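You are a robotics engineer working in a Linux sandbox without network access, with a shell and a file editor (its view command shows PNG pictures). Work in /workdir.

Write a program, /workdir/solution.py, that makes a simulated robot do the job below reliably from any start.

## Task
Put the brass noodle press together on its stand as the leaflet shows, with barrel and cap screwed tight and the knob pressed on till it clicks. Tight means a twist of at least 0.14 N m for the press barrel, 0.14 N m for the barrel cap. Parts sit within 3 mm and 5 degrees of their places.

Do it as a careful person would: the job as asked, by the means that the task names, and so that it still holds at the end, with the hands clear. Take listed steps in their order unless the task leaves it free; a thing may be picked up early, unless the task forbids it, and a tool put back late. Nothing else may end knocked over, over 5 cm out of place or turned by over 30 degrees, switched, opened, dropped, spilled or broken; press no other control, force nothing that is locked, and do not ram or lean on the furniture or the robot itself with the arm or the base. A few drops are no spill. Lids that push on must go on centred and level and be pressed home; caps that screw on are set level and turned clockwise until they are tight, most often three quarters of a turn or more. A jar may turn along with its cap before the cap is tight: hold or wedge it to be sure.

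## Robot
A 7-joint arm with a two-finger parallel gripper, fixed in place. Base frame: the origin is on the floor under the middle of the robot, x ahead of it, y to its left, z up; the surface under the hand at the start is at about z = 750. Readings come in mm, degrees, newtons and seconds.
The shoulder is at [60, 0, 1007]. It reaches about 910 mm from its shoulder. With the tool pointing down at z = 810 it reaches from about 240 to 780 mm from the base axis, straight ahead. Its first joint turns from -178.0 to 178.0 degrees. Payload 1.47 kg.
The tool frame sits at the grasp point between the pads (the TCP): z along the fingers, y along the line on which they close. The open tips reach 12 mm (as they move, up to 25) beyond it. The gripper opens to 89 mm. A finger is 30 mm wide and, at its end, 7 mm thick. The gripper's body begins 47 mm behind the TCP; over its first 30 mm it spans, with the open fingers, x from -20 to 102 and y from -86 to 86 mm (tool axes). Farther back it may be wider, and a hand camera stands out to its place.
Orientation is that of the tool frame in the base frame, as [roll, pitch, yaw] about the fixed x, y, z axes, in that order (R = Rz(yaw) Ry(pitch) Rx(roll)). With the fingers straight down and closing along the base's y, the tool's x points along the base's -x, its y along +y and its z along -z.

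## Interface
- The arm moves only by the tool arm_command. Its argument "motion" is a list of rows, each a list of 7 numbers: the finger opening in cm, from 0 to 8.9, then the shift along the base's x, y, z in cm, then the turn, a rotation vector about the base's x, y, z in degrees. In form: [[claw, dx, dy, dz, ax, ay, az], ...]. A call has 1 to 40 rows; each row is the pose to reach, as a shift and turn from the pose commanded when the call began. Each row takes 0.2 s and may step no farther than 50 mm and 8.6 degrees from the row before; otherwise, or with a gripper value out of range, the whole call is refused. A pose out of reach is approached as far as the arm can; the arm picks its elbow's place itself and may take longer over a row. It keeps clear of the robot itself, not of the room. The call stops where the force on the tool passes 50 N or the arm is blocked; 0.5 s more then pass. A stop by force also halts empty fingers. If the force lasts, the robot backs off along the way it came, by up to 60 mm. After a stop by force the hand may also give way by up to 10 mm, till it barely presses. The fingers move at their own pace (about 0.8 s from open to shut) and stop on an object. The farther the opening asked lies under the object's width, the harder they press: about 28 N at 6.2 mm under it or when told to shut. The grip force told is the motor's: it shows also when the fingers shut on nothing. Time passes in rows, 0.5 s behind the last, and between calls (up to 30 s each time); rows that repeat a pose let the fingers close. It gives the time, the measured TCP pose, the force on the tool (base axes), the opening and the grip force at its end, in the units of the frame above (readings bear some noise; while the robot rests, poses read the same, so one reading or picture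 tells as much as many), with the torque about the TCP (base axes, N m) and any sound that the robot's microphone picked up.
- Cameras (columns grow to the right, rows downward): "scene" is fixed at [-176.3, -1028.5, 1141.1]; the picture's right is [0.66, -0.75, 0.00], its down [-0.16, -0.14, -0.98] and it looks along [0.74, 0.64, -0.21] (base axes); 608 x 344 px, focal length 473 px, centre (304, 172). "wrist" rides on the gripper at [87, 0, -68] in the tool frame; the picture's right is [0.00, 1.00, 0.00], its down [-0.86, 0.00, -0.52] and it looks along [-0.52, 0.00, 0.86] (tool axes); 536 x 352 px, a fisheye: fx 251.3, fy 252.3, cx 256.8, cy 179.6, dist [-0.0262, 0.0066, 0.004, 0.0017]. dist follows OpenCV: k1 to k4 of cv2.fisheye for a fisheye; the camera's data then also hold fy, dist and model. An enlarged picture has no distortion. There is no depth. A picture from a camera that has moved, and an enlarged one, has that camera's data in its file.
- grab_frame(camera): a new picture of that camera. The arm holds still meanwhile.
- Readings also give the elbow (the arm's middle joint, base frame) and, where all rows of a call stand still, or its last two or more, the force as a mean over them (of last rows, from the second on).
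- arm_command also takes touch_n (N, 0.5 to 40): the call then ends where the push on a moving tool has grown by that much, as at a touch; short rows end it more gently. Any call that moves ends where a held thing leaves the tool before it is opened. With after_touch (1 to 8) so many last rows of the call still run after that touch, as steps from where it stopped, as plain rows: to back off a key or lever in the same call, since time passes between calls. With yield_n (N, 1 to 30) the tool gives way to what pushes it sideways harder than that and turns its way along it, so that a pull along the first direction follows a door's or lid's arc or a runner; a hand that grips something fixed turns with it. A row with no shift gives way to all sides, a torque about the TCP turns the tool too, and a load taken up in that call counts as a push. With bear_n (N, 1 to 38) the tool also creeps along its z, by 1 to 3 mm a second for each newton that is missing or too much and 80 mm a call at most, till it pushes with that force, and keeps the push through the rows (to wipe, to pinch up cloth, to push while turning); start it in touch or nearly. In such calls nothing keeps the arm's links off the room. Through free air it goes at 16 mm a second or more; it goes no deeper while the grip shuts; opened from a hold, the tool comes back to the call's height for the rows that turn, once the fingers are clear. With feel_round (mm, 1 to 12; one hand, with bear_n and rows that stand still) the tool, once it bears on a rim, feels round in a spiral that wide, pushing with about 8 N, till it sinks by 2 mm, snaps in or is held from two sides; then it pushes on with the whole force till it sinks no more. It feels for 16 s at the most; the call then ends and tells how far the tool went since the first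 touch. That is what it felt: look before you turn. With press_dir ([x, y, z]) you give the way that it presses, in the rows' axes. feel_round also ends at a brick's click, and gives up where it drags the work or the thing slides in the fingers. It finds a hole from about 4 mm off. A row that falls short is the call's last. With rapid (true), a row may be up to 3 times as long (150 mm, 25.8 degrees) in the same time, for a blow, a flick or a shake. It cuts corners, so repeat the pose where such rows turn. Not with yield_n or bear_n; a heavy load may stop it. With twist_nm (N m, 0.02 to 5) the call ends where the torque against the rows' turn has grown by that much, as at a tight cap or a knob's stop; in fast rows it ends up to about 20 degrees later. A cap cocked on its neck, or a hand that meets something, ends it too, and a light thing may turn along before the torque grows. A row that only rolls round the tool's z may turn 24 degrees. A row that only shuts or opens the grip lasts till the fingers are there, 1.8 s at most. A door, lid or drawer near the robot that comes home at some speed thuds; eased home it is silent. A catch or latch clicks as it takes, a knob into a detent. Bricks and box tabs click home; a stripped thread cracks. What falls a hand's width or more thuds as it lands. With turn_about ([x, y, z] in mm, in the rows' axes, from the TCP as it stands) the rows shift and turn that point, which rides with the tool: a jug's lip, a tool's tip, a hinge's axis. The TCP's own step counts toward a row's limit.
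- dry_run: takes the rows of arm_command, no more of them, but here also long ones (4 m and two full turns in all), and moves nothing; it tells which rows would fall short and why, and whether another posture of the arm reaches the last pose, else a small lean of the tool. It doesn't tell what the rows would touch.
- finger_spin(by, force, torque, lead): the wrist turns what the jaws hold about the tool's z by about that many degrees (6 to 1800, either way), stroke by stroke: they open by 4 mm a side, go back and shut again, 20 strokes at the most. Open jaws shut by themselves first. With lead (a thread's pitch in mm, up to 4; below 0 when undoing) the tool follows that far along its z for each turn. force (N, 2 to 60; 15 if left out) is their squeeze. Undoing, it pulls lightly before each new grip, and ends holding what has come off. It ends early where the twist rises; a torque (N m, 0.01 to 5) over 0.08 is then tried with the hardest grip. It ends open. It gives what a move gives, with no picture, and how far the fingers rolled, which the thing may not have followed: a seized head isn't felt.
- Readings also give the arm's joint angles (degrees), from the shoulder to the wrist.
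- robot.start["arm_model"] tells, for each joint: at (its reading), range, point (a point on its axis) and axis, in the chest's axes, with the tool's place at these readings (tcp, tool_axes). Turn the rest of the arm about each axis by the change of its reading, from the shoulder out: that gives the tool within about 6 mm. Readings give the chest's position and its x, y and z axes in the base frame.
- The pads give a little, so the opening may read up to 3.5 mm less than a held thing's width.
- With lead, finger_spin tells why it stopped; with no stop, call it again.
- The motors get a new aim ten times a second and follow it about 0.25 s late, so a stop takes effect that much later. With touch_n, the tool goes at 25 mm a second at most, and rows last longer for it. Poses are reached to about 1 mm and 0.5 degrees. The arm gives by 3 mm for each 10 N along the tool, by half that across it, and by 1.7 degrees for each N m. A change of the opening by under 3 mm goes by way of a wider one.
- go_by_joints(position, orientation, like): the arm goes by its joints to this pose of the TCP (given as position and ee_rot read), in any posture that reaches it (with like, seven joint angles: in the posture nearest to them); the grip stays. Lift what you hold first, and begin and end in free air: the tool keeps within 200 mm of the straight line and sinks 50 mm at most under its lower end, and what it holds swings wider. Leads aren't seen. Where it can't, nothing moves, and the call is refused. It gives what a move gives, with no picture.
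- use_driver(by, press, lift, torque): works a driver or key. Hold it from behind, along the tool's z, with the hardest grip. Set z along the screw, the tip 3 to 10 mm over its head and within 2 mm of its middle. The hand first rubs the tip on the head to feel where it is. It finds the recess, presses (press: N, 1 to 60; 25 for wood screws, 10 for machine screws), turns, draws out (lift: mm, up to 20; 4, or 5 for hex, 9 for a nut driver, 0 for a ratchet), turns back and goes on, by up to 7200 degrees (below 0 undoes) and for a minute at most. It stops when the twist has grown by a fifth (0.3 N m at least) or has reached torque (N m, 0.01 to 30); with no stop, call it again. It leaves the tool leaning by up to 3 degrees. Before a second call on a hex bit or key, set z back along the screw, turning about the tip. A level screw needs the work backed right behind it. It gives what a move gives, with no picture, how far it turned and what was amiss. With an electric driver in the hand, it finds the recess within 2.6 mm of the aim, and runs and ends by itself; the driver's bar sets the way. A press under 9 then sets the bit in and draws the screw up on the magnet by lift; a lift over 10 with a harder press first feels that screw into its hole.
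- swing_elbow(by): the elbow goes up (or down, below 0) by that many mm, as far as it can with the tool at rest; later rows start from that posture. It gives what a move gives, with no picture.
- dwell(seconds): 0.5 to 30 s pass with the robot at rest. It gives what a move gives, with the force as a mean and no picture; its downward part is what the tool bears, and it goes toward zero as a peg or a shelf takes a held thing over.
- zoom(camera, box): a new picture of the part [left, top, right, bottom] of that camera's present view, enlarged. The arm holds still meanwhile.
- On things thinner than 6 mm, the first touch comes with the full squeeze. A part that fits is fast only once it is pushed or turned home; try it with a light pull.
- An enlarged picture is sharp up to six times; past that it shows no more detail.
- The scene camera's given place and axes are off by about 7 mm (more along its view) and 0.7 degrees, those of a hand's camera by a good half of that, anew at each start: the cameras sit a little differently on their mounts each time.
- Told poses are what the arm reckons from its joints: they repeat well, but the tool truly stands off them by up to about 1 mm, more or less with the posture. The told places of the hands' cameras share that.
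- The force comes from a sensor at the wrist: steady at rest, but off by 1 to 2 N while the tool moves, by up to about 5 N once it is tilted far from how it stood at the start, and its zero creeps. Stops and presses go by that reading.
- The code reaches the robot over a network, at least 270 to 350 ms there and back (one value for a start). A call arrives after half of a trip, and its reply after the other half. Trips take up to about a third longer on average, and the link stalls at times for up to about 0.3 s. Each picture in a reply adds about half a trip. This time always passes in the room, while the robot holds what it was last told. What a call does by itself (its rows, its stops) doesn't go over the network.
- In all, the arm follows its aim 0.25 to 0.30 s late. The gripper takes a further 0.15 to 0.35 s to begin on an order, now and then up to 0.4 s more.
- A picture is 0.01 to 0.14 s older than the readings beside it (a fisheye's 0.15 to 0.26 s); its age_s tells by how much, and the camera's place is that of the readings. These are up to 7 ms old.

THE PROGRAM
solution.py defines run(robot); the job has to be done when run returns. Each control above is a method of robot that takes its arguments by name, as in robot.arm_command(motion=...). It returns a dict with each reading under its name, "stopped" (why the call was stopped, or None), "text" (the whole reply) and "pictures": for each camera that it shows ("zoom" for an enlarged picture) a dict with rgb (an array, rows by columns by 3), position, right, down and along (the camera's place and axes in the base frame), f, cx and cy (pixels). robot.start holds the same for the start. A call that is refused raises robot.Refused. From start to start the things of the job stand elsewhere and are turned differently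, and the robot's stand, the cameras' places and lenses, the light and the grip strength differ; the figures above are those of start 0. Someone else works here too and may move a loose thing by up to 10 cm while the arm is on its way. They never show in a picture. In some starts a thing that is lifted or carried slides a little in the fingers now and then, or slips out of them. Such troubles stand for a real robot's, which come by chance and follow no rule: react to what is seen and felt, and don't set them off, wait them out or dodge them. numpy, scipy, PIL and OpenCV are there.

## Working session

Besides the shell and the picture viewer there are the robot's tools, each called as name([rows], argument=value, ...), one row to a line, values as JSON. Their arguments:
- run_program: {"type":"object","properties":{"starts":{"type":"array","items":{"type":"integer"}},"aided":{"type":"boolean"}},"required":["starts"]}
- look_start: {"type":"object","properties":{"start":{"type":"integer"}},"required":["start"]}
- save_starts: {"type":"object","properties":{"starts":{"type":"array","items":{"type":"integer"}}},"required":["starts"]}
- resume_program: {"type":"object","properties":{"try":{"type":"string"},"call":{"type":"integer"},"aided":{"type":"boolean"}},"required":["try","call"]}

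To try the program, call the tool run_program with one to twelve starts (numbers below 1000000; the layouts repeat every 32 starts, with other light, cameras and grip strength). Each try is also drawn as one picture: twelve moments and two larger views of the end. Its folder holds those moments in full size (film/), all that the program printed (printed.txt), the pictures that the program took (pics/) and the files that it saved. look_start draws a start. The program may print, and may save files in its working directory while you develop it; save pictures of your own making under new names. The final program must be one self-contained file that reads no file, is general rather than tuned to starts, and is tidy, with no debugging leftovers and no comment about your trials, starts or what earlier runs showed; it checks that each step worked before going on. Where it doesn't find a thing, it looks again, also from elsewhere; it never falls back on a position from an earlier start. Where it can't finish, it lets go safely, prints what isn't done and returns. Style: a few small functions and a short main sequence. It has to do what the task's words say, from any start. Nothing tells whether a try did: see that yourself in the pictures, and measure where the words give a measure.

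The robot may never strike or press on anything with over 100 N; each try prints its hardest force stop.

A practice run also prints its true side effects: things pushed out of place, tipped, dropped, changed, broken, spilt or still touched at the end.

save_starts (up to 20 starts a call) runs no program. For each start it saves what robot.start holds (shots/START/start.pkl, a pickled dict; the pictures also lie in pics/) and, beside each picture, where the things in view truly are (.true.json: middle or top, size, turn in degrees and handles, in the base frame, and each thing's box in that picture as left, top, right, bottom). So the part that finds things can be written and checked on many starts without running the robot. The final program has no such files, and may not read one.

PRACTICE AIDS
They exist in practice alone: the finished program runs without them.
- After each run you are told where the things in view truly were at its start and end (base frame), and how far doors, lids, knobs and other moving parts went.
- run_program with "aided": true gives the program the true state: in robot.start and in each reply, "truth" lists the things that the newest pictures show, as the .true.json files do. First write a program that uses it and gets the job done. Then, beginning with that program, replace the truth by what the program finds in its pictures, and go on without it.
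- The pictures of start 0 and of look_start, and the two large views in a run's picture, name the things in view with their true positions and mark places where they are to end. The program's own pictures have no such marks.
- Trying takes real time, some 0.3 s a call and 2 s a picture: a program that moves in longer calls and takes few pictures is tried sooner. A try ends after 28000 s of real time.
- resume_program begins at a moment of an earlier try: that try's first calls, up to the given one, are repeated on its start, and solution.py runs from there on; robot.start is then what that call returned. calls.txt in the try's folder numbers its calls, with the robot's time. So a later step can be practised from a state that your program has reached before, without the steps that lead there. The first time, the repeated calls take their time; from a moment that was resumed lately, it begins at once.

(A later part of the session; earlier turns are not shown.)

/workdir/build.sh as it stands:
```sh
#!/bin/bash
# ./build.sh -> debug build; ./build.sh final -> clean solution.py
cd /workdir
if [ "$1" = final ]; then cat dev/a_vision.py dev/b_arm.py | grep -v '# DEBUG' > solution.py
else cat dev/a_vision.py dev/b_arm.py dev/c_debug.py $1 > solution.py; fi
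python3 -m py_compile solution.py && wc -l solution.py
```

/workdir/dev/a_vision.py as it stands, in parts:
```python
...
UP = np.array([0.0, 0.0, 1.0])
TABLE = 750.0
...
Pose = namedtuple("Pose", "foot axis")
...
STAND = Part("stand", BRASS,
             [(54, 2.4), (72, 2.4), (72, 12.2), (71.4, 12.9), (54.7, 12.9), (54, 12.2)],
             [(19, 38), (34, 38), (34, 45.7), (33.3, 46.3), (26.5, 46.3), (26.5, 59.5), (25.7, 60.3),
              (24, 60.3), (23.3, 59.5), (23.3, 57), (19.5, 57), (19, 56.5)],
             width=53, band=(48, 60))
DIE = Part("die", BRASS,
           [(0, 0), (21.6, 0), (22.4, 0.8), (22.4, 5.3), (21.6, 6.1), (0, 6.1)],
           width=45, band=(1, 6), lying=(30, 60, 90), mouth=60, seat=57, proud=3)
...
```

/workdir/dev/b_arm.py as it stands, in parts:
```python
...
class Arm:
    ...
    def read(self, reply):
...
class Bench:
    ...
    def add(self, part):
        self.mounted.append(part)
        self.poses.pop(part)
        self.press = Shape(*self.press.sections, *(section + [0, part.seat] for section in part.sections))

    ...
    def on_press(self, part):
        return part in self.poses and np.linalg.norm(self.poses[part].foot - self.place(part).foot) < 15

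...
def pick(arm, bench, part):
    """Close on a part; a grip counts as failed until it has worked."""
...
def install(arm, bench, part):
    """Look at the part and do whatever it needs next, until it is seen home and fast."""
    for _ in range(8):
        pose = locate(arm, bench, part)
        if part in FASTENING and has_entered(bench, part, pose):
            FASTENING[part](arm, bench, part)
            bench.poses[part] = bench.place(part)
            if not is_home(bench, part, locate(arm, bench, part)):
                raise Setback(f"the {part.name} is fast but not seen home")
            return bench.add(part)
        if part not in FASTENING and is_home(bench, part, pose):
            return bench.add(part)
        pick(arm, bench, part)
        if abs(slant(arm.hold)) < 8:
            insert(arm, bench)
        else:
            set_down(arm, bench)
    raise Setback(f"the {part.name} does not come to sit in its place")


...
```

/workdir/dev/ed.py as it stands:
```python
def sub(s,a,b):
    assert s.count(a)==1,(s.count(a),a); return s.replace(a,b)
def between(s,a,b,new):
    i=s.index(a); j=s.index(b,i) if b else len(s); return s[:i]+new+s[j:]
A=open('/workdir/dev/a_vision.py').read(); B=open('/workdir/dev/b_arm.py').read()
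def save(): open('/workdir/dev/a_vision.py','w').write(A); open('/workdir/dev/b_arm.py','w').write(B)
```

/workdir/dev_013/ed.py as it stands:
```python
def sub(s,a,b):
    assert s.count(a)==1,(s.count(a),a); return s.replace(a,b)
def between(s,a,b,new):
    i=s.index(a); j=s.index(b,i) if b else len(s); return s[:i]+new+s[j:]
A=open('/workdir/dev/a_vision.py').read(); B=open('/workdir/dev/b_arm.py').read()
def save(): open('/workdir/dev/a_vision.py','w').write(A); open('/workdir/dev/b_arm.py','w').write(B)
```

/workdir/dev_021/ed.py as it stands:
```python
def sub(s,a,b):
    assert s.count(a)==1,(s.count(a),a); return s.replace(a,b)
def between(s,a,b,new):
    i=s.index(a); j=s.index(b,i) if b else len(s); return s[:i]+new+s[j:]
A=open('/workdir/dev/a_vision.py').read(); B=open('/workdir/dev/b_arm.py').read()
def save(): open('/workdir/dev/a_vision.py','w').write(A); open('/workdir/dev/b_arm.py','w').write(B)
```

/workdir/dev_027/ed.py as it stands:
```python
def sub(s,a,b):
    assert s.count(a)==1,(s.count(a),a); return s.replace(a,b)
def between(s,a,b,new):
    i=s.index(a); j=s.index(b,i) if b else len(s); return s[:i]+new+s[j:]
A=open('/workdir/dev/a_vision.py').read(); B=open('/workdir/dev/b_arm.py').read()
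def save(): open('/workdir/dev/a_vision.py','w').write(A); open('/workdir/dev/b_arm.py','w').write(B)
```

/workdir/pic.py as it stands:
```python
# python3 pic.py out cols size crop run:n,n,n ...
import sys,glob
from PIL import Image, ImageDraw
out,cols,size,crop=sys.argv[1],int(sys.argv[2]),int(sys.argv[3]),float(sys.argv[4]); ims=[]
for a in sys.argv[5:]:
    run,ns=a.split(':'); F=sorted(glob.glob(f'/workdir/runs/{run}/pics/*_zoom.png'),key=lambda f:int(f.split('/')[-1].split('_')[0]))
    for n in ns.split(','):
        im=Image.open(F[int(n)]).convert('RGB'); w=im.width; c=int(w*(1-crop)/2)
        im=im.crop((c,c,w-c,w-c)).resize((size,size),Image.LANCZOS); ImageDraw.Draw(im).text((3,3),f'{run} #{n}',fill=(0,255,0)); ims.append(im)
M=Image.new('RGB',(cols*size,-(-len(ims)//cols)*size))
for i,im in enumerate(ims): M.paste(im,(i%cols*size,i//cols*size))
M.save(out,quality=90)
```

run_program(starts=[129,130,131,132,136,138,139,140,141,142,143,128])

```text
start 129: the program ran to its end; ended at 763 s after 235 calls; force stops 0; side effects: none; picture: runs/028_start129/film.png
truly, at the start (base frame, mm): press stand middle [573.0, -392.0, 780.0], turned 23.0 degrees; noodle die middle [487.0, -139.0, 769.0], turned -89.0 degrees; plunger middle [552.0, 214.0, 763.0], turned 36.0 degrees; press barrel middle [572.0, -167.0, 805.0], turned 123.0 degrees; barrel cap middle [466.0, -60.0, 769.0], turned 46.0 degrees; wooden knob middle [556.0, -40.0, 775.0], turned -53.0 degrees
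truly, at the end (base frame, mm): press stand middle [573.0, -392.0, 780.0], turned 23.0 degrees; plunger middle [573.0, -392.0, 872.0], turned 60.0 degrees; press barrel middle [573.0, -392.0, 845.0], turned 101.0 degrees; barrel cap middle [573.0, -392.0, 892.0], turned -20.0 degrees; wooden knob middle [573.0, -392.0, 935.0], turned -90.0 degrees; leaflet middle [809.0, -552.0, 883.0], turned -92.0 degrees; tumbler middle [730.0, -155.0, 796.0], turned -90.0 degrees
The press is put together.

start 130: the program ran to its end; ended at 1010 s after 330 calls; force stops 0; side effects: none; picture: runs/028_start130/film.png
truly, at the start (base frame, mm): press stand middle [681.0, -251.0, 780.0], turned 80.0 degrees; noodle die middle [603.0, -40.0, 769.0], turned -90.0 degrees; plunger middle [707.0, 38.0, 817.0], turned 69.0 degrees; press barrel middle [702.0, 242.0, 802.0], turned -48.0 degrees; barrel cap middle [573.0, 200.0, 769.0], turned -144.0 degrees; wooden knob middle [709.0, 127.0, 775.0], turned 95.0 degrees
truly, at the end (base frame, mm): press stand middle [688.0, -187.0, 780.0], turned 83.0 degrees; plunger middle [689.0, -188.0, 872.0], turned 127.0 degrees; press barrel middle [688.0, -187.0, 845.0], turned 25.0 degrees; barrel cap middle [688.0, -187.0, 892.0], turned -158.0 degrees; wooden knob middle [689.0, -188.0, 935.0], turned -133.0 degrees; tumbler middle [830.0, -55.0, 796.0], turned -90.0 degrees; press board middle [658.0, 60.0, 758.0], turned -90.0 degrees; bread crumb middle [898.0, -203.0, 752.0], turned 60.0 degrees; bread crumb middle [910.0, -200.0, 752.0], turned -90.0 degrees; bread crumb middle [914.0, -213.0, 752.0], turned -40.0 degrees; bread crumb middle [917.0, -189.0, 752.0], turned 10.0 degrees; teaspoon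 middle [795.0, 80.0, 757.0], turned -84.0 degrees; leaflet middle [906.0, -454.0, 883.0], turned -88.0 degrees; mug middle [965.0, -75.0, 797.0], turned 110.0 degrees
Setback: the stand is not where it was.
The press is put together.

start 131: the program ran to its end; ended at 1587 s after 546 calls; force stops 1, the hardest at 50 N; side effects: none; picture: runs/028_start131/film.png
truly, at the start (base frame, mm): press stand middle [662.0, -394.0, 780.0], turned -121.0 degrees; noodle die middle [603.0, -140.0, 769.0], turned -90.0 degrees; plunger middle [563.0, 82.0, 817.0], turned -6.0 degrees; press barrel middle [578.0, -227.0, 802.0], turned 178.0 degrees; barrel cap middle [645.0, -39.0, 769.0], turned -66.0 degrees; wooden knob middle [571.0, -47.0, 775.0], turned -171.0 degrees; press board middle [658.0, -40.0, 758.0], turned -90.0 degrees
truly, at the end (base frame, mm): press stand middle [624.0, -335.0, 780.0], turned -122.0 degrees; plunger middle [624.0, -335.0, 872.0], turned -51.0 degrees; press barrel middle [624.0, -335.0, 845.0], turned 178.0 degrees; barrel cap middle [624.0, -335.0, 892.0], turned -14.0 degrees; wooden knob middle [624.0, -335.0, 935.0], turned 98.0 degrees; tumbler middle [830.0, -155.0, 796.0], turned -90.0 degrees; press board middle [658.0, -40.0, 758.0], turned -90.0 degrees
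Setback: the die slipped out of the fingers.
Setback: the die slipped out of the fingers.
Setback: the fingers did not close on the die.
Setback: the fingers did not close on the die.
Setback: the arm did not get through.
Setback: the fingers did not close on the die.
The press is put together.

start 132: the program ran to its end; ended at 713 s after 214 calls; force stops 0; side effects: none; picture: runs/028_start132/film.png
truly, at the start (base frame, mm): press stand middle [559.0, -245.0, 780.0], turned 86.0 degrees; noodle die middle [553.0, -90.0, 769.0], turned -90.0 degrees; plunger middle [685.0, -275.0, 809.0], turned 43.0 degrees; press barrel middle [698.0, -160.0, 803.0], turned 89.0 degrees; barrel cap middle [486.0, -12.0, 768.0], turned -97.0 degrees; wooden knob middle [600.0, 60.0, 775.0], turned 100.0 degrees; press board middle [608.0, 10.0, 758.0], turned -90.0 degrees
truly, at the end (base frame, mm): press stand middle [559.0, -244.0, 780.0], turned 85.0 degrees; plunger middle [559.0, -244.0, 872.0], turned 107.0 degrees; press barrel middle [559.0, -244.0, 845.0], turned 132.0 degrees; barrel cap middle [559.0, -244.0, 892.0], turned -76.0 degrees; wooden knob middle [559.0, -244.0, 935.0], turned 74.0 degrees; tumbler middle [780.0, -105.0, 796.0], turned -90.0 degrees; press board middle [608.0, 10.0, 758.0], turned -90.0 degrees; leaflet middle [868.0, -500.0, 883.0], turned -87.0 degrees; teaspoon middle [745.0, 30.0, 757.0], turned -84.0 degrees
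The press is put together.

start 136: the program ran to its end; ended at 714 s after 218 calls; force stops 0; side effects: none; picture: runs/028_start136/film.png
truly, at the start (base frame, mm): press stand middle [591.0, -323.0, 780.0], turned -14.0 degrees; noodle die middle [503.0, -90.0, 769.0], turned -90.0 degrees; plunger middle [529.0, 239.0, 809.0], turned -145.0 degrees; press barrel middle [423.0, 24.0, 802.0], turned -56.0 degrees; barrel cap middle [624.0, 21.0, 769.0], turned -87.0 degrees; wooden knob middle [523.0, 110.0, 775.0], turned -105.0 degrees; press board middle [558.0, 10.0, 758.0], turned -90.0 degrees
truly, at the end (base frame, mm): press stand middle [591.0, -322.0, 780.0], turned -15.0 degrees; press barrel middle [591.0, -322.0, 845.0], turned -148.0 degrees; barrel cap middle [591.0, -322.0, 892.0], turned -30.0 degrees; wooden knob middle [591.0, -322.0, 935.0], turned 179.0 degrees; leaflet middle [843.0, -512.0, 883.0], turned -88.0 degrees; tumbler middle [730.0, -105.0, 796.0], turned -90.0 degrees; mug middle [865.0, -125.0, 797.0], turned 110.0 degrees
The press is put together.

start 138: the program ran to its end; ended at 1013 s after 336 calls; force stops 0; side effects: none; picture: runs/028_start138/film.png
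truly, at the start (base frame, mm): press stand middle [583.0, -292.0, 780.0], turned -30.0 degrees; noodle die middle [493.0, -46.0, 769.0], turned -91.0 degrees; plunger middle [562.0, -188.0, 770.0], turned -2.0 degrees; press barrel middle [471.0, 35.0, 805.0], turned -103.0 degrees; barrel cap middle [429.0, 120.0, 768.0], turned -86.0 degrees; wooden knob middle [464.0, -174.0, 767.0], turned 36.0 degrees; press board middle [550.0, 54.0, 758.0], turned -91.0 degrees
truly, at the end (base frame, mm): press stand middle [583.0, -292.0, 780.0], turned -30.0 degrees; plunger middle [583.0, -292.0, 872.0], turned -22.0 degrees; press barrel middle [583.0, -292.0, 845.0], turned -132.0 degrees; barrel cap middle [583.0, -292.0, 892.0], turned -131.0 degrees; wooden knob middle [583.0, -292.0, 935.0], turned 16.0 degrees; leaflet middle [826.0, -455.0, 883.0], turned -85.0 degrees; tumbler middle [730.0, -55.0, 796.0], turned -90.0 degrees; mug middle [865.0, -75.0, 797.0], turned 110.0 degrees
Setback: the knob is not where it was.
The press is put together.

start 139: the program ran to its end; ended at 753 s after 234 calls; force stops 0; side effects: none; picture: runs/028_start139/film.png
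truly, at the start (base frame, mm): press stand middle [515.0, -437.0, 780.0], turned 106.0 degrees; noodle die middle [503.0, -190.0, 769.0], turned -90.0 degrees; plunger middle [584.0, -135.0, 817.0], turned 16.0 degrees; press barrel middle [674.0, -366.0, 797.0], turned 60.0 degrees; barrel cap middle [432.0, -51.0, 767.0], turned -142.0 degrees; wooden knob middle [422.0, -195.0, 767.0], turned -49.0 degrees; press board middle [558.0, -90.0, 758.0], turned -90.0 degrees; teaspoon middle [695.0, -70.0, 757.0], turned -84.0 degrees; tumbler middle [730.0, -205.0, 796.0], turned -90.0 degrees
truly, at the end (base frame, mm): press stand middle [515.0, -437.0, 780.0], turned 104.0 degrees; plunger middle [515.0, -437.0, 872.0], turned -12.0 degrees; press barrel middle [515.0, -437.0, 845.0], turned -140.0 degrees; barrel cap middle [515.0, -437.0, 892.0], turned 99.0 degrees; wooden knob middle [515.0, -437.0, 935.0], turned -63.0 degrees; tumbler middle [730.0, -205.0, 796.0], turned -90.0 degrees; bread crumb middle [810.0, -350.0, 752.0], turned -90.0 degrees; leaflet middle [857.0, -607.0, 883.0], turned -89.0 degrees
The press is put together.

start 140: the program ran to its end; ended at 986 s after 316 calls; force stops 0; side effects: none; picture: runs/028_start140/film.png
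truly, at the start (base frame, mm): press stand middle [604.0, -271.0, 780.0], turned -156.0 degrees; noodle die middle [503.0, -40.0, 769.0], turned -90.0 degrees; plunger middle [538.0, 162.0, 817.0], turned 9.0 degrees; press barrel middle [461.0, -128.0, 802.0], turned 77.0 degrees; barrel cap middle [453.0, 161.0, 769.0], turned 126.0 degrees; wooden knob middle [623.0, 251.0, 768.0], turned -9.0 degrees; press board middle [558.0, 60.0, 758.0], turned -90.0 degrees
truly, at the end (base frame, mm): press stand middle [605.0, -270.0, 780.0], turned -157.0 degrees; plunger middle [605.0, -270.0, 872.0], turned -32.0 degrees; press barrel middle [605.0, -270.0, 845.0], turned 149.0 degrees; barrel cap middle [605.0, -270.0, 892.0], turned 38.0 degrees; wooden knob middle [605.0, -270.0, 935.0], turned -30.0 degrees; tumbler middle [730.0, -55.0, 796.0], turned -90.0 degrees; leaflet middle [879.0, -467.0, 883.0], turned -89.0 degrees; mug middle [865.0, -75.0, 797.0], turned 110.0 degrees
Setback: the barrel slipped out of the fingers.
The press is put together.

start 141: the program ran to its end; ended at 833 s after 269 calls; force stops 0; side effects: none; picture: runs/028_start141/film.png
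truly, at the start (base frame, mm): press stand middle [520.0, -313.0, 780.0], turned 37.0 degrees; noodle die middle [499.0, -92.0, 769.0], turned -88.0 degrees; plunger middle [638.0, -237.0, 763.0], turned 35.0 degrees; press barrel middle [732.0, -223.0, 797.0], turned -37.0 degrees; barrel cap middle [488.0, -10.0, 769.0], turned -82.0 degrees; wooden knob middle [560.0, 237.0, 767.0], turned -145.0 degrees; press board middle [551.0, 10.0, 758.0], turned -88.0 degrees; teaspoon middle [695.0, 30.0, 757.0], turned -84.0 degrees; tumbler middle [730.0, -105.0, 796.0], turned -90.0 degrees
truly, at the end (base frame, mm): press stand middle [520.0, -313.0, 780.0], turned 36.0 degrees; plunger middle [521.0, -313.0, 872.0], turned -112.0 degrees; press barrel middle [520.0, -313.0, 845.0], turned 3.0 degrees; barrel cap middle [520.0, -313.0, 892.0], turned -116.0 degrees; wooden knob middle [521.0, -313.0, 935.0], turned 52.0 degrees; leaflet middle [832.0, -502.0, 883.0], turned -85.0 degrees; tumbler middle [730.0, -105.0, 796.0], turned -90.0 degrees
The press is put together.

start 142: the program ran to its end; ended at 838 s after 268 calls; force stops 0; side effects: none; picture: runs/028_start142/film.png
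truly, at the start (base frame, mm): press stand middle [568.0, -336.0, 780.0], turned -108.0 degrees; noodle die middle [445.0, -86.0, 769.0], turned -88.0 degrees; plunger middle [547.0, -32.0, 817.0], turned 115.0 degrees; press barrel middle [576.0, -154.0, 804.0], turned -7.0 degrees; barrel cap middle [475.0, 193.0, 766.0], turned 33.0 degrees; wooden knob middle [451.0, -187.0, 767.0], turned -84.0 degrees
truly, at the end (base frame, mm): press stand middle [568.0, -336.0, 780.0], turned -108.0 degrees; plunger middle [569.0, -335.0, 872.0], turned 82.0 degrees; press barrel middle [568.0, -336.0, 845.0], turned -26.0 degrees; barrel cap middle [568.0, -336.0, 892.0], turned -33.0 degrees; wooden knob middle [569.0, -335.0, 935.0], turned -9.0 degrees; leaflet middle [797.0, -498.0, 883.0], turned -89.0 degrees; tumbler middle [680.0, -105.0, 796.0], turned -90.0 degrees; mug middle [815.0, -125.0, 797.0], turned 110.0 degrees
Setback: the knob is not where it was.
The press is put together.

start 143: the program ran to its end; ended at 683 s after 214 calls; force stops 0; side effects: none; picture: runs/028_start143/film.png
truly, at the start (base frame, mm): press stand middle [517.0, -332.0, 780.0], turned 71.0 degrees; noodle die middle [444.0, -140.0, 769.0], turned -88.0 degrees; plunger middle [558.0, 111.0, 817.0], turned -144.0 degrees; press barrel middle [529.0, -170.0, 805.0], turned -153.0 degrees; barrel cap middle [404.0, 6.0, 769.0], turned 160.0 degrees; wooden knob middle [517.0, 37.0, 775.0], turned 91.0 degrees; press board middle [496.0, -39.0, 758.0], turned -88.0 degrees; teaspoon middle [645.0, -20.0, 757.0], turned -84.0 degrees; milk jug middle [850.0, 370.0, 800.0], turned 0.0 degrees
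truly, at the end (base frame, mm): press stand middle [517.0, -332.0, 780.0], turned 70.0 degrees; press barrel middle [517.0, -332.0, 845.0], turned -176.0 degrees; barrel cap middle [517.0, -332.0, 892.0], turned 121.0 degrees; wooden knob middle [518.0, -332.0, 935.0], turned 54.0 degrees; tumbler middle [680.0, -155.0, 796.0], turned -90.0 degrees; leaflet middle [787.0, -563.0, 883.0], turned -87.0 degrees; press board middle [496.0, -39.0, 758.0], turned -88.0 degrees; mug middle [815.0, -175.0, 797.0], turned 110.0 degrees
The press is put together.

start 128: the program ran to its end; ended at 700 s after 216 calls; force stops 0; side effects: none; picture: runs/028_start128/film.png
truly, at the start (base frame, mm): press stand middle [574.0, -382.0, 780.0], turned 170.0 degrees; noodle die middle [486.0, -195.0, 769.0], turned -92.0 degrees; plunger middle [622.0, 100.0, 809.0], turned -87.0 degrees; press barrel middle [453.0, -122.0, 805.0], turned -172.0 degrees; barrel cap middle [416.0, -305.0, 761.0], turned 32.0 degrees; wooden knob middle [535.0, -60.0, 775.0], turned -109.0 degrees; press board middle [544.0, -97.0, 758.0], turned -92.0 degrees
truly, at the end (base frame, mm): press stand middle [574.0, -382.0, 780.0], turned 168.0 degrees; plunger middle [574.0, -382.0, 872.0], turned -138.0 degrees; press barrel middle [574.0, -382.0, 845.0], turned 163.0 degrees; barrel cap middle [574.0, -382.0, 892.0], turned 42.0 degrees; wooden knob middle [574.0, -382.0, 935.0], turned -146.0 degrees; tumbler middle [730.0, -205.0, 796.0], turned -90.0 degrees; press board middle [544.0, -97.0, 758.0], turned -92.0 degrees; leaflet middle [828.0, -607.0, 883.0], turned -94.0 degrees; mug middle [865.0, -225.0, 797.0], turned 110.0 degrees; teaspoon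 middle [695.0, -70.0, 757.0], turned -84.0 degrees
The press is put together.
```

```bash
cd /workdir && cp -r dev dev_028 && cut -c1-220 runs/028_start131/log.txt | head -150
```

```text
75 stand 0.51 [ 663.1 -393.7  750. ] tilt 0.0 to -23 [-0.05  1.12  1.87] [ 0.19  0.25 -0.41]
75 survey die 0.55 [ 602.8 -139.6  766.7] tilt 2.1 to -178
75 survey barrel 0.52 [ 578.2 -219.8  755.6] tilt 8.7 to -89
75 survey plunger 0.53 [562.5  82.  759.6] tilt 0.1 to -173
75 survey cap 0.55 [644.7 -38.2 759.7] tilt 3.2 to -60
75 survey knob 0.45 [571.4 -46.7 757.6] tilt 2.2 to -161
75 grip stand cost 142 bite 2.2 yaw -57 slant -15 rest 0
117 last look stand 0.48 [ 663.  -393.6  750. ] tilt 0.0 to -23 #14
132    short by 3.1 [-19.5, 37.5, -8.3, 88.3, -11.4, 48.1, 71.0] 
210 stand 0.51 [ 623.5 -333.8  750. ] tilt 0.0 to 3 [-0.1   1.05  2.42] [ 0.23  0.23 -0.33]
210 survey die 0.52 [ 602.7 -139.7  766.3] tilt 3.0 to -135
210 survey barrel 0.52 [ 578.2 -219.7  755.2] tilt 8.9 to -89
210 survey plunger 0.53 [562.7  82.5 758.9] tilt 0.2 to -117
210 survey cap 0.53 [644.7 -38.7 758.5] tilt 1.5 to -1
210 survey knob 0.45 [570.7 -46.9 756.8] tilt 0.4 to 111
252 locate die 0.69 [ 603.  -139.9  766.1] tilt 0.9 to -61 #29
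252 offset die [-20.5 194.  -41.1] 0.4
252 grip die cost 37 bite 2.5 yaw 119 slant 0 rest 0
262 last look die 0.77 [ 603.6 -139.4  765.9] tilt 0.0 to 102 #32
271    ! stopped in row 14: the held thing left the tool; the commanded pose is now the measured one
271 >>> Setback: the die slipped out of the fingers.
368 stand 0.52 [ 623.5 -333.6  750. ] tilt 0.0 to -3 [-0.54  1.2   2.16] [ 0.23  0.32 -0.42]
368 survey die 0.58 [ 668.8 -140.4  757.9] tilt 2.3 to -76
368 survey barrel 0.54 [ 578.1 -219.6  755.5] tilt 8.9 to -89
368 survey plunger 0.51 [562.4  82.4 758.9] tilt 0.1 to -23
368 survey cap 0.54 [644.7 -37.8 759.5] tilt 3.7 to -100
368 survey knob 0.45 [571.8 -46.8 757.2] tilt 3.1 to 179
410 locate die 0.69 [ 669.  -140.5  758.5] tilt 0.6 to 161 #50
410 offset die [ 45.5 193.  -48.7] 0.3
410 grip die cost 33 bite 2.5 yaw -47 slant 0 rest 0
426 last look die 0.74 [ 669.9 -140.8  758.3] tilt 0.0 to -20 #53
435 press 0.59 [ 624.1 -333.6  750. ] tilt 0.0 to 2 #54
435 hold die 0.62 [ 2.7 -0.  22.9] tilt 178.0 to 180 was [ 0.4 -0.  24.8] 0.62 #55
435    taken [ 0.9 -0.  24.8] 0.1
439    ! stopped in row 1: the held thing left the tool; the commanded pose is now the measured one
439 >>> Setback: the die slipped out of the fingers.
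519 stand 0.48 [ 623.5 -333.9  750. ] tilt 0.0 to 46 [0.1  0.61 2.  ] [ 0.14  0.2  -0.34]
519 survey die 0.46 [ 624.7 -333.6  810.3] tilt 5.4 to -115
519 survey barrel 0.52 [ 578.4 -219.9  755.5] tilt 8.8 to -90
519 survey plunger 0.52 [562.8  82.5 759.4] tilt 0.2 to -126
519 survey cap 0.55 [644.6 -38.  759.5] tilt 3.5 to -89
519 survey knob 0.45 [571.1 -46.6 756.8] tilt 1.3 to -172
560 press 0.50 [ 623.6 -334.   750. ] tilt 0.0 to 51 #70
560 locate die 0.47 [ 624.8 -334.1  810.1] tilt 3.7 to -179 #70
560 offset die [2.6 0.2 0.5] 4.9
560 grip die cost 482 bite 2.5 yaw -134 slant 0 rest 0
576 last look die 0.67 [ 626.7 -333.1  807.5] tilt 4.9 to -175 #73
580    ! stops so far: 1, the hardest at 50 N stopped in row 2: the force on the tool passed its limit at 50 N (the readings are from after the stop); the commanded pose is now the measured one
580 >>> Setback: the fingers did not close on the die.
582    ! stops so far: 1, the hardest at 50 N
585    ! stops so far: 1, the hardest at 50 N
590    ! stops so far: 1, the hardest at 50 N
592    ! stops so far: 1, the hardest at 50 N
594    ! stops so far: 1, the hardest at 50 N
596    ! stops so far: 1, the hardest at 50 N
600    ! stops so far: 1, the hardest at 50 N
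606    ! stops so far: 1, the hardest at 50 N
609    ! stops so far: 1, the hardest at 50 N
612    ! stops so far: 1, the hardest at 50 N
613    ! stops so far: 1, the hardest at 50 N
618    ! stops so far: 1, the hardest at 50 N
623    ! stops so far: 1, the hardest at 50 N
628    ! stops so far: 1, the hardest at 50 N
630    ! stops so far: 1, the hardest at 50 N
631    ! stops so far: 1, the hardest at 50 N
636    ! stops so far: 1, the hardest at 50 N
641    ! stops so far: 1, the hardest at 50 N
643    ! stops so far: 1, the hardest at 50 N
645    ! stops so far: 1, the hardest at 50 N
648    ! stops so far: 1, the hardest at 50 N
652    ! stops so far: 1, the hardest at 50 N
656    ! stops so far: 1, the hardest at 50 N
659    ! stops so far: 1, the hardest at 50 N
663    ! stops so far: 1, the hardest at 50 N
663 stand 0.48 [ 624.1 -334.4  750. ] tilt 0.0 to 62 [-0.16  0.3   2.45] [ 0.13  0.22 -0.35]
663 survey die 0.43 [ 625.1 -334.5  810.4] tilt 6.8 to -166
663 survey barrel 0.51 [ 578.4 -219.7  755.4] tilt 8.8 to -91
663 survey plunger 0.52 [562.6  82.6 758.6] tilt 0.1 to -145
663 survey cap 0.53 [644.7 -38.5 758.5] tilt 3.3 to 1
663 survey knob 0.44 [571.7 -47.5 756.6] tilt 3.2 to 138
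696    ! stops so far: 1, the hardest at 50 N
700    ! stops so far: 1, the hardest at 50 N
705    ! stops so far: 1, the hardest at 50 N
705 press 0.47 [ 624.  -334.4  750. ] tilt 0.0 to 60 #88
705 locate die 0.46 [ 625.6 -334.9  809.7] tilt 3.4 to -171 #88
705 offset die [ 3.1 -0.4  0.2] 6.5
705 grip die cost 165 bite 2.5 yaw 16 slant 0 rest 0
711    ! stops so far: 1, the hardest at 50 N
713    ! stops so far: 1, the hardest at 50 N
714    ! stops so far: 1, the hardest at 50 N
718    ! stops so far: 1, the hardest at 50 N
718 last look die 0.60 [ 628.3 -334.7  807.3] tilt 6.5 to 168 #91
721    ! stops so far: 1, the hardest at 50 N
723    ! stops so far: 1, the hardest at 50 N
723 >>> Setback: the fingers did not close on the die.
726    ! stops so far: 1, the hardest at 50 N
728    ! stops so far: 1, the hardest at 50 N
728    short by 12.3 [-30.5, 35.0, -1.1, 79.8, 3.2, 59.0, -17.7] 
728 >>> Setback: the arm did not get through.
729    ! stops so far: 1, the hardest at 50 N
731    ! stops so far: 1, the hardest at 50 N
736    ! stops so far: 1, the hardest at 50 N
740    ! stops so far: 1, the hardest at 50 N
741    ! stops so far: 1, the hardest at 50 N
744    ! stops so far: 1, the hardest at 50 N
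749    ! stops so far: 1, the hardest at 50 N
754    ! stops so far: 1, the hardest at 50 N
758    ! stops so far: 1, the hardest at 50 N
760    ! stops so far: 1, the hardest at 50 N
762    ! stops so far: 1, the hardest at 50 N
767    ! stops so far: 1, the hardest at 50 N
772    ! stops so far: 1, the hardest at 50 N
776    ! stops so far: 1, the hardest at 50 N
777    ! stops so far: 1, the hardest at 50 N
779    ! stops so far: 1, the hardest at 50 N
785    ! stops so far: 1, the hardest at 50 N
790    ! stops so far: 1, the hardest at 50 N
793    ! stops so far: 1, the hardest at 50 N
795    ! stops so far: 1, the hardest at 50 N
798    ! stops so far: 1, the hardest at 50 N
803    ! stops so far: 1, the hardest at 50 N
808    ! stops so far: 1, the hardest at 50 N
810    ! stops so far: 1, the hardest at 50 N
811    ! stops so far: 1, the hardest at 50 N
816    ! stops so far: 1, the hardest at 50 N
819    ! stops so far: 1, the hardest at 50 N
823    ! stops so far: 1, the hardest at 50 N
827    ! stops so far: 1, the hardest at 50 N
831    ! stops so far: 1, the hardest at 50 N
831 stand 0.49 [ 624.  -334.4  750. ] tilt 0.0 to 25 [-0.44  1.17  2.26] [ 0.22  0.28 -0.35]
831 survey die 0.44 [ 624.2 -334.7  806.9] tilt 3.1 to 112
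831 survey barrel 0.53 [ 578.2 -219.8  755.4] tilt 8.9 to -89
831 survey plunger 0.52 [562.6  82.5 758.9] tilt 0.2 to -75
831 survey cap 0.55 [644.9 -38.  759.7] tilt 3.6 to -112
831 survey knob 0.46 [571.8 -46.7 757.2] tilt 2.3 to -171
863    ! stops so far: 1, the hardest at 50 N
868    ! stops so far: 1, the hardest at 50 N
872    ! stops so far: 1, the hardest at 50 N
872 press 0.49 [ 623.9 -334.6  750. ] tilt 0.0 to 32 #109
872 locate die 0.40 [ 624.7 -334.3  811.4] tilt 5.9 to -154 #109
872 offset die [-0.1 -0.4  6.8] 3.9
872 grip die cost 68 bite 2.5 yaw -59 slant 0 rest 0
878    ! stops so far: 1, the hardest at 50 N
881    ! stops so far: 1, the hardest at 50 N
882    ! stops so far: 1, the hardest at 50 N
886    ! stops so far: 1, the hardest at 50 N
886 last look die 0.39 [ 625.  -335.9  813.9] tilt 3.9 to 179 #112
889    ! stops so far: 1, the hardest at 50 N
891    ! stops so far: 1, the hardest at 50 N
891 >>> Setback: the fingers did not close on the die.
```

```bash
cd /workdir && cut -c1-220 runs/028_start130/log.txt | grep -n -B14 -A10 "Setback"
```

```text
1-77 stand 0.42 [ 680.6 -251.2  750. ] tilt 0.0 to -23 [-3.33  0.9   1.12] [-0.56 -0.13  0.07]
2-77 survey die 0.47 [602.  -40.9 767.1] tilt 4.3 to -151
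3-77 survey barrel 0.28 [702.2 234.8 757.2] tilt 2.4 to 138
4-77 survey plunger 0.45 [705.9  36.8 761.2] tilt 0.1 to 98
5-77 survey cap 0.44 [573.7 197.3 761.3] tilt 8.5 to 139
6-77 survey knob 0.39 [708.1 126.5 756.9] tilt 1.0 to -68
7-77 grip stand cost 12 bite 6.0 yaw -83 slant 0 rest 0
8-117 last look stand 0.07 [ 681.3 -252.2  750. ] tilt 0.0 to -23 #14
9:117 >>> Setback: the stand is not where it was.
10-197 stand 0.43 [ 707.2 -182.4  750. ] tilt 0.0 to -16 [-4.15  0.36  1.12] [-0.63 -0.02  0.13]
11-197 survey die 0.15 [602.  -41.1 766.7] tilt 1.0 to -55
12-197 survey barrel 0.30 [701.7 235.  759.9] tilt 4.3 to -153
13-197 survey plunger 0.49 [705.9  36.9 760.7] tilt 0.2 to 24
14-197 survey cap 0.44 [573.6 197.7 760.5] tilt 7.6 to 127
15-197 survey knob 0.39 [709.6 126.2 756.5] tilt 3.6 to -173
16-197 grip stand cost 12 bite 6.0 yaw -74 slant 0 rest 0
17-238 last look stand 0.46 [ 707.8 -182.7  750. ] tilt 0.0 to -16 #29
18-245    short by 4.8 [-16.6, 44.8, -0.1, 75.7, 0.1, 59.6, 73.3] 
19-345 stand 0.43 [ 687.6 -187.9  750. ] tilt 0.0 to -9 [-3.96  0.58  0.93] [-0.63 -0.04  0.31]
```

```bash
cd /workdir && grep -v "^[0-9]*    ! stops so far: 1, the hardest at 50 N$" runs/028_start131/log.txt | cut -c1-200 | sed -n '72,125p'; awk '$1>570 && $1<592' runs/028_start131/trace.txt | cut -c1-260; awk '$1>715 && $1<732' runs/028_start131/trace.txt | cut -c1-200; awk '$1>884 && $1<896' runs/028_start131/trace.txt | cut -c1-200
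```

```text
872 offset die [-0.1 -0.4  6.8] 3.9
872 grip die cost 68 bite 2.5 yaw -59 slant 0 rest 0
886 last look die 0.39 [ 625.  -335.9  813.9] tilt 3.9 to 179 #112
891 >>> Setback: the fingers did not close on the die.
972 stand 0.49 [ 623.9 -334.5  750. ] tilt 0.0 to 26 [0.05 0.97 2.18] [ 0.18  0.2  -0.23]
972 survey die 0.52 [ 625.3 -334.3  807.7] tilt 6.3 to 157
972 survey barrel 0.50 [ 578.3 -219.9  755.7] tilt 8.7 to -89
972 survey plunger 0.51 [563.4  82.7 758.7] tilt 0.3 to -134
972 survey cap 0.52 [644.5 -38.2 759.3] tilt 3.4 to -74
972 survey knob 0.42 [571.5 -46.8 756.9] tilt 1.8 to 168
1013 press 0.52 [ 624.  -334.5  750. ] tilt 0.0 to 42 #127
1013 locate die 0.52 [ 625.2 -334.6  809.6] tilt 3.2 to 138 #127
1013 offset die [1.9 0.2 1.2] 3.8
1013 grip die cost 311 bite 2.5 yaw 16 slant 0 rest 0
1026 last look die 0.77 [ 626.8 -334.   808.3] tilt 3.8 to 177 #130
1035 press 0.58 [ 624.2 -334.1  750. ] tilt 0.0 to 42 #131
1035 hold die 0.61 [-1.8  0.  26.3] tilt 179.8 to -0 was [-0.7 -0.  26.6] 0.61 #132
1035    taken [-1.7  0.  26.3] 0.2
1040 insert die proud 0.7 True
1057 press 0.48 [ 624.2 -334.5  750. ] tilt 0.0 to 53 #133
1057 locate die 0.59 [ 624.2 -335.1  807.1] tilt 0.5 to 172 #133
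1057 offset die [-0.1 -0.7 -0.2] 0.4
1069 locate barrel 0.52 [ 578.4 -219.6  755.3] tilt 9.0 to -91 #136
1069 grip barrel cost 0 bite 20.0 yaw -66 slant 0 rest 0
1080 last look barrel 0.59 [ 578.7 -220.   755.2] tilt 9.0 to -91 #139
1090 press 0.53 [ 624.5 -334.4  750. ] tilt 0.0 to 53 #140
1090 hold barrel 0.49 [-1.  -0.  78.5] tilt 180.0 to 0 was [ 0.2 -0.  78.3] 0.49 #141
1090    taken [-0.8 -0.  78.3] 0.1
1096 insert barrel proud 6.4 True
1112 press 0.48 [ 623.9 -334.4  750. ] tilt 0.0 to 46 #142
1112 locate barrel 0.62 [ 624.1 -334.5  803.4] tilt 0.1 to 45 #142
1168    ! stops so far: 1, the hardest at 50 N fingers rolled: 540.0
1221    ! stops so far: 1, the hardest at 50 N fingers rolled: 493.0 stopped: the twist at the wrist rose to the torque asked for
1234 press 0.50 [ 624.  -334.4  750. ] tilt 0.0 to 49 #145
1234 locate barrel 0.58 [ 624.1 -334.4  797.2] tilt 0.2 to -2 #145
1234 offset barrel [ 0.4 -0.  -0.3] 0.2
1249 locate plunger 0.44 [563.1  82.3 759.2] tilt 0.1 to 45 #148
1249 offset plunger [-60.7 416.9 -53.8] 0.1
1249 grip plunger cost 0 bite 9.5 yaw -54 slant 0 rest 0
1259 last look plunger 0.45 [563.4  82.8 759.2] tilt 0.0 to 20 #151
1271 press 0.54 [ 624. -334.  750.] tilt 0.0 to 47 #152
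1271 hold plunger 0.47 [ 1.000e-01 -0.000e+00  1.101e+02] tilt 179.2 to -0 was [  0.7  -0.  109.6] 0.47 #153
1271    taken [  0.4  -0.  109.6] -0.0
1281 insert plunger proud 1.2 True
1297 press 0.48 [ 623.9 -334.2  750. ] tilt 0.0 to 20 #154
1297 locate plunger 0.50 [ 624.3 -334.2  813. ] tilt 0.4 to 150 #154
1297 offset plunger [-0.1  0.4 -0. ] 0.4
1313 locate cap 0.68 [645.1 -38.6 758.6] tilt 0.5 to -53 #157
1313 grip cap cost 14 bite 6.5 yaw -131 slant 0 rest 0
1323 last look cap 0.71 [645.7 -38.4 758.6] tilt 0.0 to 167 #160
1334 press 0.51 [ 624.1 -334.4  750. ] tilt 0.0 to 20 #161
1334 hold cap 0.60 [-0.3 -0.  26.3] tilt 179.4 to 0 was [ 0.2 -0.  25. ] 0.6 #162
1334    taken [ 0.2 -0.  25.9] 0.1
1342 insert cap proud 6.3 True
570.6 [469.1, -241.8, 1099.4] [-179.7, 0.3, -164.9] F [1.0, 0.5, 0.4] M [-0.08, 0.15, 0.01] o 58.0 0.0 J [-10, -1, -21, 96, 0, 84, 135] []
572.1 [532.9, -280.5, 1099.8] [-179.8, -0.1, -164.8] F [1.1, 0.8, 0.5] M [-0.12, 0.17, 0.0] o 58.0 0.0 J [-31, 16, 1, 75, 0, 89, 134] []
575.8 [622.6, -333.7, 857.4] [-179.4, 4.9, -165.2] F [1.3, 0.4, 1.0] M [-0.05, 0.22, 0.0] o 58.0 0.1 J [-33, 39, 2, 80, 2, 56, 132] []
578.5 [624.8, -334.1, 831.9] [-179.3, 4.9, -165.2] F [1.1, 0.9, 1.0] M [-0.14, 0.17, 0.0] o 58.0 0.0 J [-33, 41, 2, 81, 2, 54, 132] []
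580.3 [628.8, -328.7, 840.3] [-178.6, 5.6, -164.3] F [1.1, 0.4, 1.3] M [-0.07, 0.18, 0.0] o 26.8 2.2 J [-32, 40, 2, 82, 2, 53, 132] ['stops so far: 1, the hardest at 50 N', 'stopped in row 2: the force on the tool passed its limit at 50 N (the readings are fro
582.1 [628.0, -328.4, 840.1] [-178.8, 5.6, -164.3] F [1.1, 0.8, 0.9] M [-0.12, 0.19, -0.01] o 40.0 0.1 J [-32, 40, 2, 82, 2, 53, 132] ['stops so far: 1, the hardest at 50 N']
584.7 [628.8, -328.5, 915.0] [-178.9, 5.4, -164.7] F [1.1, 0.6, 0.9] M [-0.09, 0.18, 0.0] o 40.0 0.1 J [-32, 36, 1, 76, 3, 63, 133] ['stops so far: 1, the hardest at 50 N']
589.6 [512.5, 138.4, 915.3] [-179.6, -0.3, -108.3] F [1.0, 0.6, 0.6] M [-0.09, 0.15, 0.01] o 88.8 0.1 J [-2, 4, 19, 121, -2, 55, 127] ['stops so far: 1, the hardest at 50 N']
718.0 [623.2, -333.6, 856.9] [-179.6, -6.5, -14.6] F [1.6, 1.0, 1.7] M [-0.15, 0.27, -0.01] o 58.0 0.0 J [-31, 38, -1, 84, 3, 52, -19] ['stops so far: 1, the hardest at 50 N']
720.7 [624.7, -333.9, 831.6] [-179.6, -6.4, -15.1] F [1.5, 1.0, 1.1] M [-0.14, 0.24, -0.01] o 58.0 0.0 J [-31, 40, -1, 85, 3, 50, -18] ['stops so far: 1, the hardest at 50 N']
723.0 [623.8, -341.0, 839.5] [-179.9, -7.0, -15.4] F [-4.6, -4.6, 14.5] M [0.02, -0.03, 0.04] o 30.5 12.6 J [-31, 39, -1, 84, 4, 50, -18] ['stops so far: 1, the hardest at 50 N']
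725.6 [623.1, -343.6, 841.2] [-179.8, -7.2, -15.6] F [1.3, 0.9, 1.2] M [-0.13, 0.23, -0.01] o 43.5 0.1 J [-31, 39, -1, 84, 4, 50, -19] ['stops so far: 1, the hardest at 50 N']
727.5 [624.9, -334.9, 906.5] [-179.7, -6.5, -15.2] F [0.7, 0.6, 1.3] M [-0.1, 0.13, 0.0] o 43.5 0.1 J [-30, 35, -1, 80, 3, 59, -18] ['stops so far: 1, the hardest at 50 N']
729.2 [624.4, -334.2, 905.2] [-179.7, -6.5, -15.1] F [1.4, 0.8, 1.1] M [-0.11, 0.23, -0.01] o 56.5 0.2 J [-30, 35, -1, 80, 3, 59, -18] ['stops so far: 1, the hardest at 50 N']
730.6 [625.1, -333.7, 913.9] [-179.8, -6.4, -15.1] F [1.7, 1.0, 0.7] M [-0.14, 0.26, 0.0] o 56.5 0.0 J [-30, 35, -1, 79, 3, 60, -18] ['stops so far: 1, the hardest at 50 N']
885.9 [621.1, -334.7, 865.0] [-175.9, -0.1, -89.7] F [1.7, 1.2, 0.9] M [-0.17, 0.27, 0.0] o 58.0 0.0 J [-32, 39, 0, 80, 2, 58, 57] ['stops so far: 1, the hardest at 50 N']
888.6 [622.4, -334.8, 837.3] [-176.0, 0.0, -90.2] F [1.3, 1.4, 0.8] M [-0.21, 0.22, 0.0] o 58.0 0.1 J [-32, 41, 0, 81, 2, 55, 58] ['stops so far: 1, the hardest at 50 N']
890.9 [622.7, -335.0, 838.3] [-175.9, -0.1, -90.2] F [1.0, 2.1, 3.5] M [-0.19, 0.27, 0.0] o 0.0 21.8 J [-32, 41, 0, 81, 2, 55, 58] ['stops so far: 1, the hardest at 50 N']
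892.5 [623.3, -335.0, 839.2] [-175.8, -0.1, -90.2] F [2.1, 1.5, 4.1] M [-0.16, 0.24, -0.01] o 12.8 0.0 J [-32, 41, 0, 81, 2, 55, 58] ['stops so far: 1, the hardest at 50 N']
894.4 [622.7, -334.1, 913.7] [-176.0, -0.2, -90.1] F [2.0, 1.5, 0.9] M [-0.22, 0.29, -0.01] o 12.8 0.1 J [-31, 36, 0, 75, 2, 65, 58] ['stops so far: 1, the hardest at 50 N']
```

```bash
cd /workdir && python3 pic.py /tmp/m.png 4 400 0.55 028_start131:70,71,72,73,88,89,90,91,109,110,111,112
```

```text
(no output)
```

View /tmp/m.png

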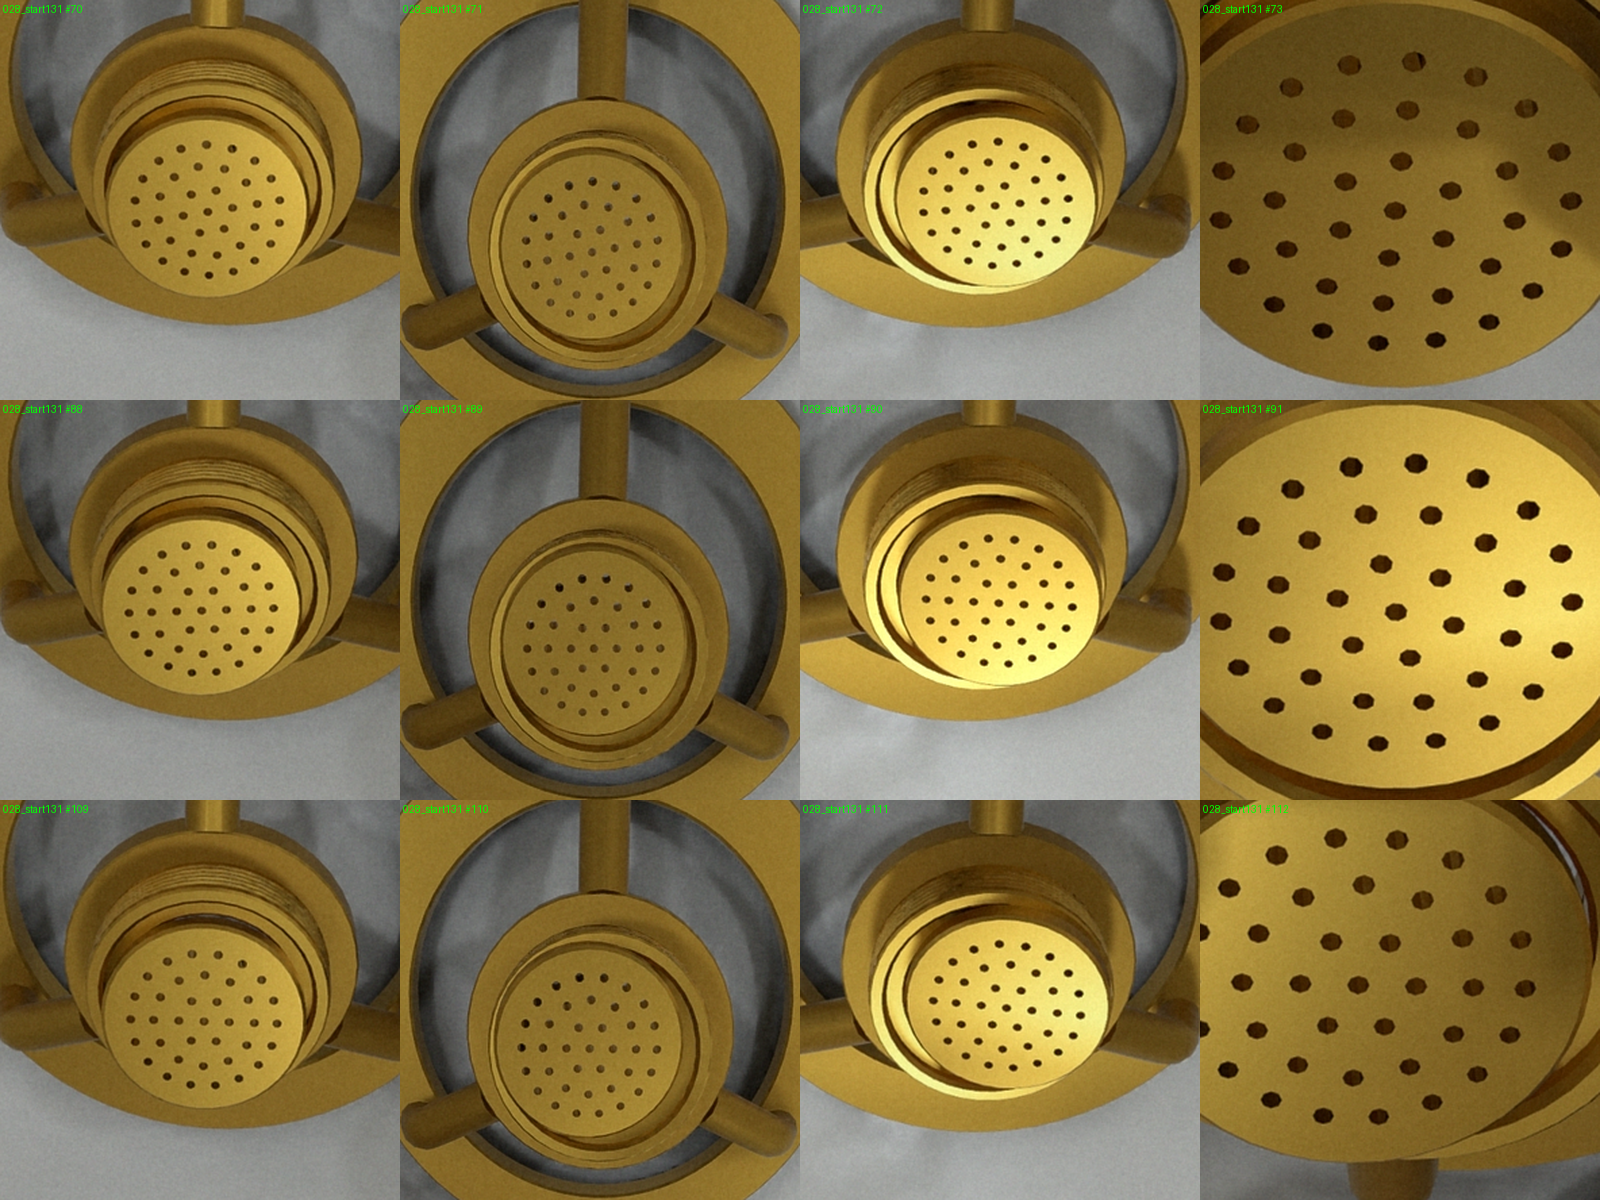

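```bash
cd /workdir && cat dev/x_resume.py; grep -n " 43[0-9]\.\| 44[0-5]\." runs/028_start131/calls.txt | cut -c1-140; python3 - <<'E'
exec(open('dev/ed.py').read())
B=sub(B,"""            return bench.add(part)
        pick(arm, bench, part)
""","""            return bench.add(part)
        if part is DIE and bench.on_press(part):        # it is caught on the rim, which the fingers must clear
            bench.poses[part] = Pose(np.r_[pose.foot[:2], TABLE + STAND.height], UP)
        pick(arm, bench, part)
""")
save()
E
```

```text
TRIES = 4
def _run(robot):
    r = robot.dwell(seconds=0.5); g = robot.grab_frame(camera="wrist")
    robot.start = dict(r, pictures=g["pictures"])
    arm, bench = Arm(robot), Bench()
    k = 0 if r["time_s"] < 300 else 2
    if k: bench.poses[STAND] = Pose(np.array([590., -322, 750]), UP)
    for p in PARTS[:k]: bench.poses[p] = None; bench.add(p)
    let_go(arm, bench); survey(arm, bench)
    log('result', persist(arm, bench, PARTS[k]))
    let_go(arm, bench)
158:158 431.1 s arm_command
159:159 434.6 s arm_command
160:160 434.9 s zoom
161:161 435.5 s zoom
162:162 438.1 s arm_command
163:163 439.0 s arm_command
164:164 440.7 s arm_command
165:165 442.1 s arm_command
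```

```bash
cd /workdir && sed -e 's/k = 0 if r\["time_s"\] < 300 else 2/k = 0/' dev/x_resume.py > dev/x_resume0.py && ./build.sh dev/x_resume0.py
```

```text
1249 solution.py
```

resume_program(try="028_start131", call=163, aided=true)

```text
start 131: the program ran to its end; ended at 605 s after 68 calls; force stops 0; side effects: none; picture: runs/029_start131/film.png
truly, at the start (base frame, mm): press stand middle [662.0, -394.0, 780.0], turned -121.0 degrees; noodle die middle [603.0, -140.0, 769.0], turned -90.0 degrees; plunger middle [563.0, 82.0, 817.0], turned -6.0 degrees; press barrel middle [578.0, -227.0, 802.0], turned 178.0 degrees; barrel cap middle [645.0, -39.0, 769.0], turned -66.0 degrees; wooden knob middle [571.0, -47.0, 775.0], turned -171.0 degrees; press board middle [658.0, -40.0, 758.0], turned -90.0 degrees
truly, at the end (base frame, mm): press stand middle [623.0, -334.0, 780.0], turned -122.0 degrees; noodle die middle [623.0, -334.0, 810.0], turned 100.0 degrees; plunger middle [563.0, 82.0, 817.0], turned -6.0 degrees; press barrel middle [578.0, -227.0, 802.0], turned 178.0 degrees; barrel cap middle [645.0, -39.0, 769.0], turned -66.0 degrees; wooden knob middle [571.0, -47.0, 775.0], turned -171.0 degrees; tumbler middle [830.0, -155.0, 796.0], turned -90.0 degrees; press board middle [658.0, -40.0, 758.0], turned -90.0 degrees; teaspoon middle [795.0, -20.0, 757.0], turned -84.0 degrees; mug middle [965.0, -175.0, 797.0], turned 110.0 degrees; leaflet middle [923.0, -569.0, 883.0], turned -91.0 degrees
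```

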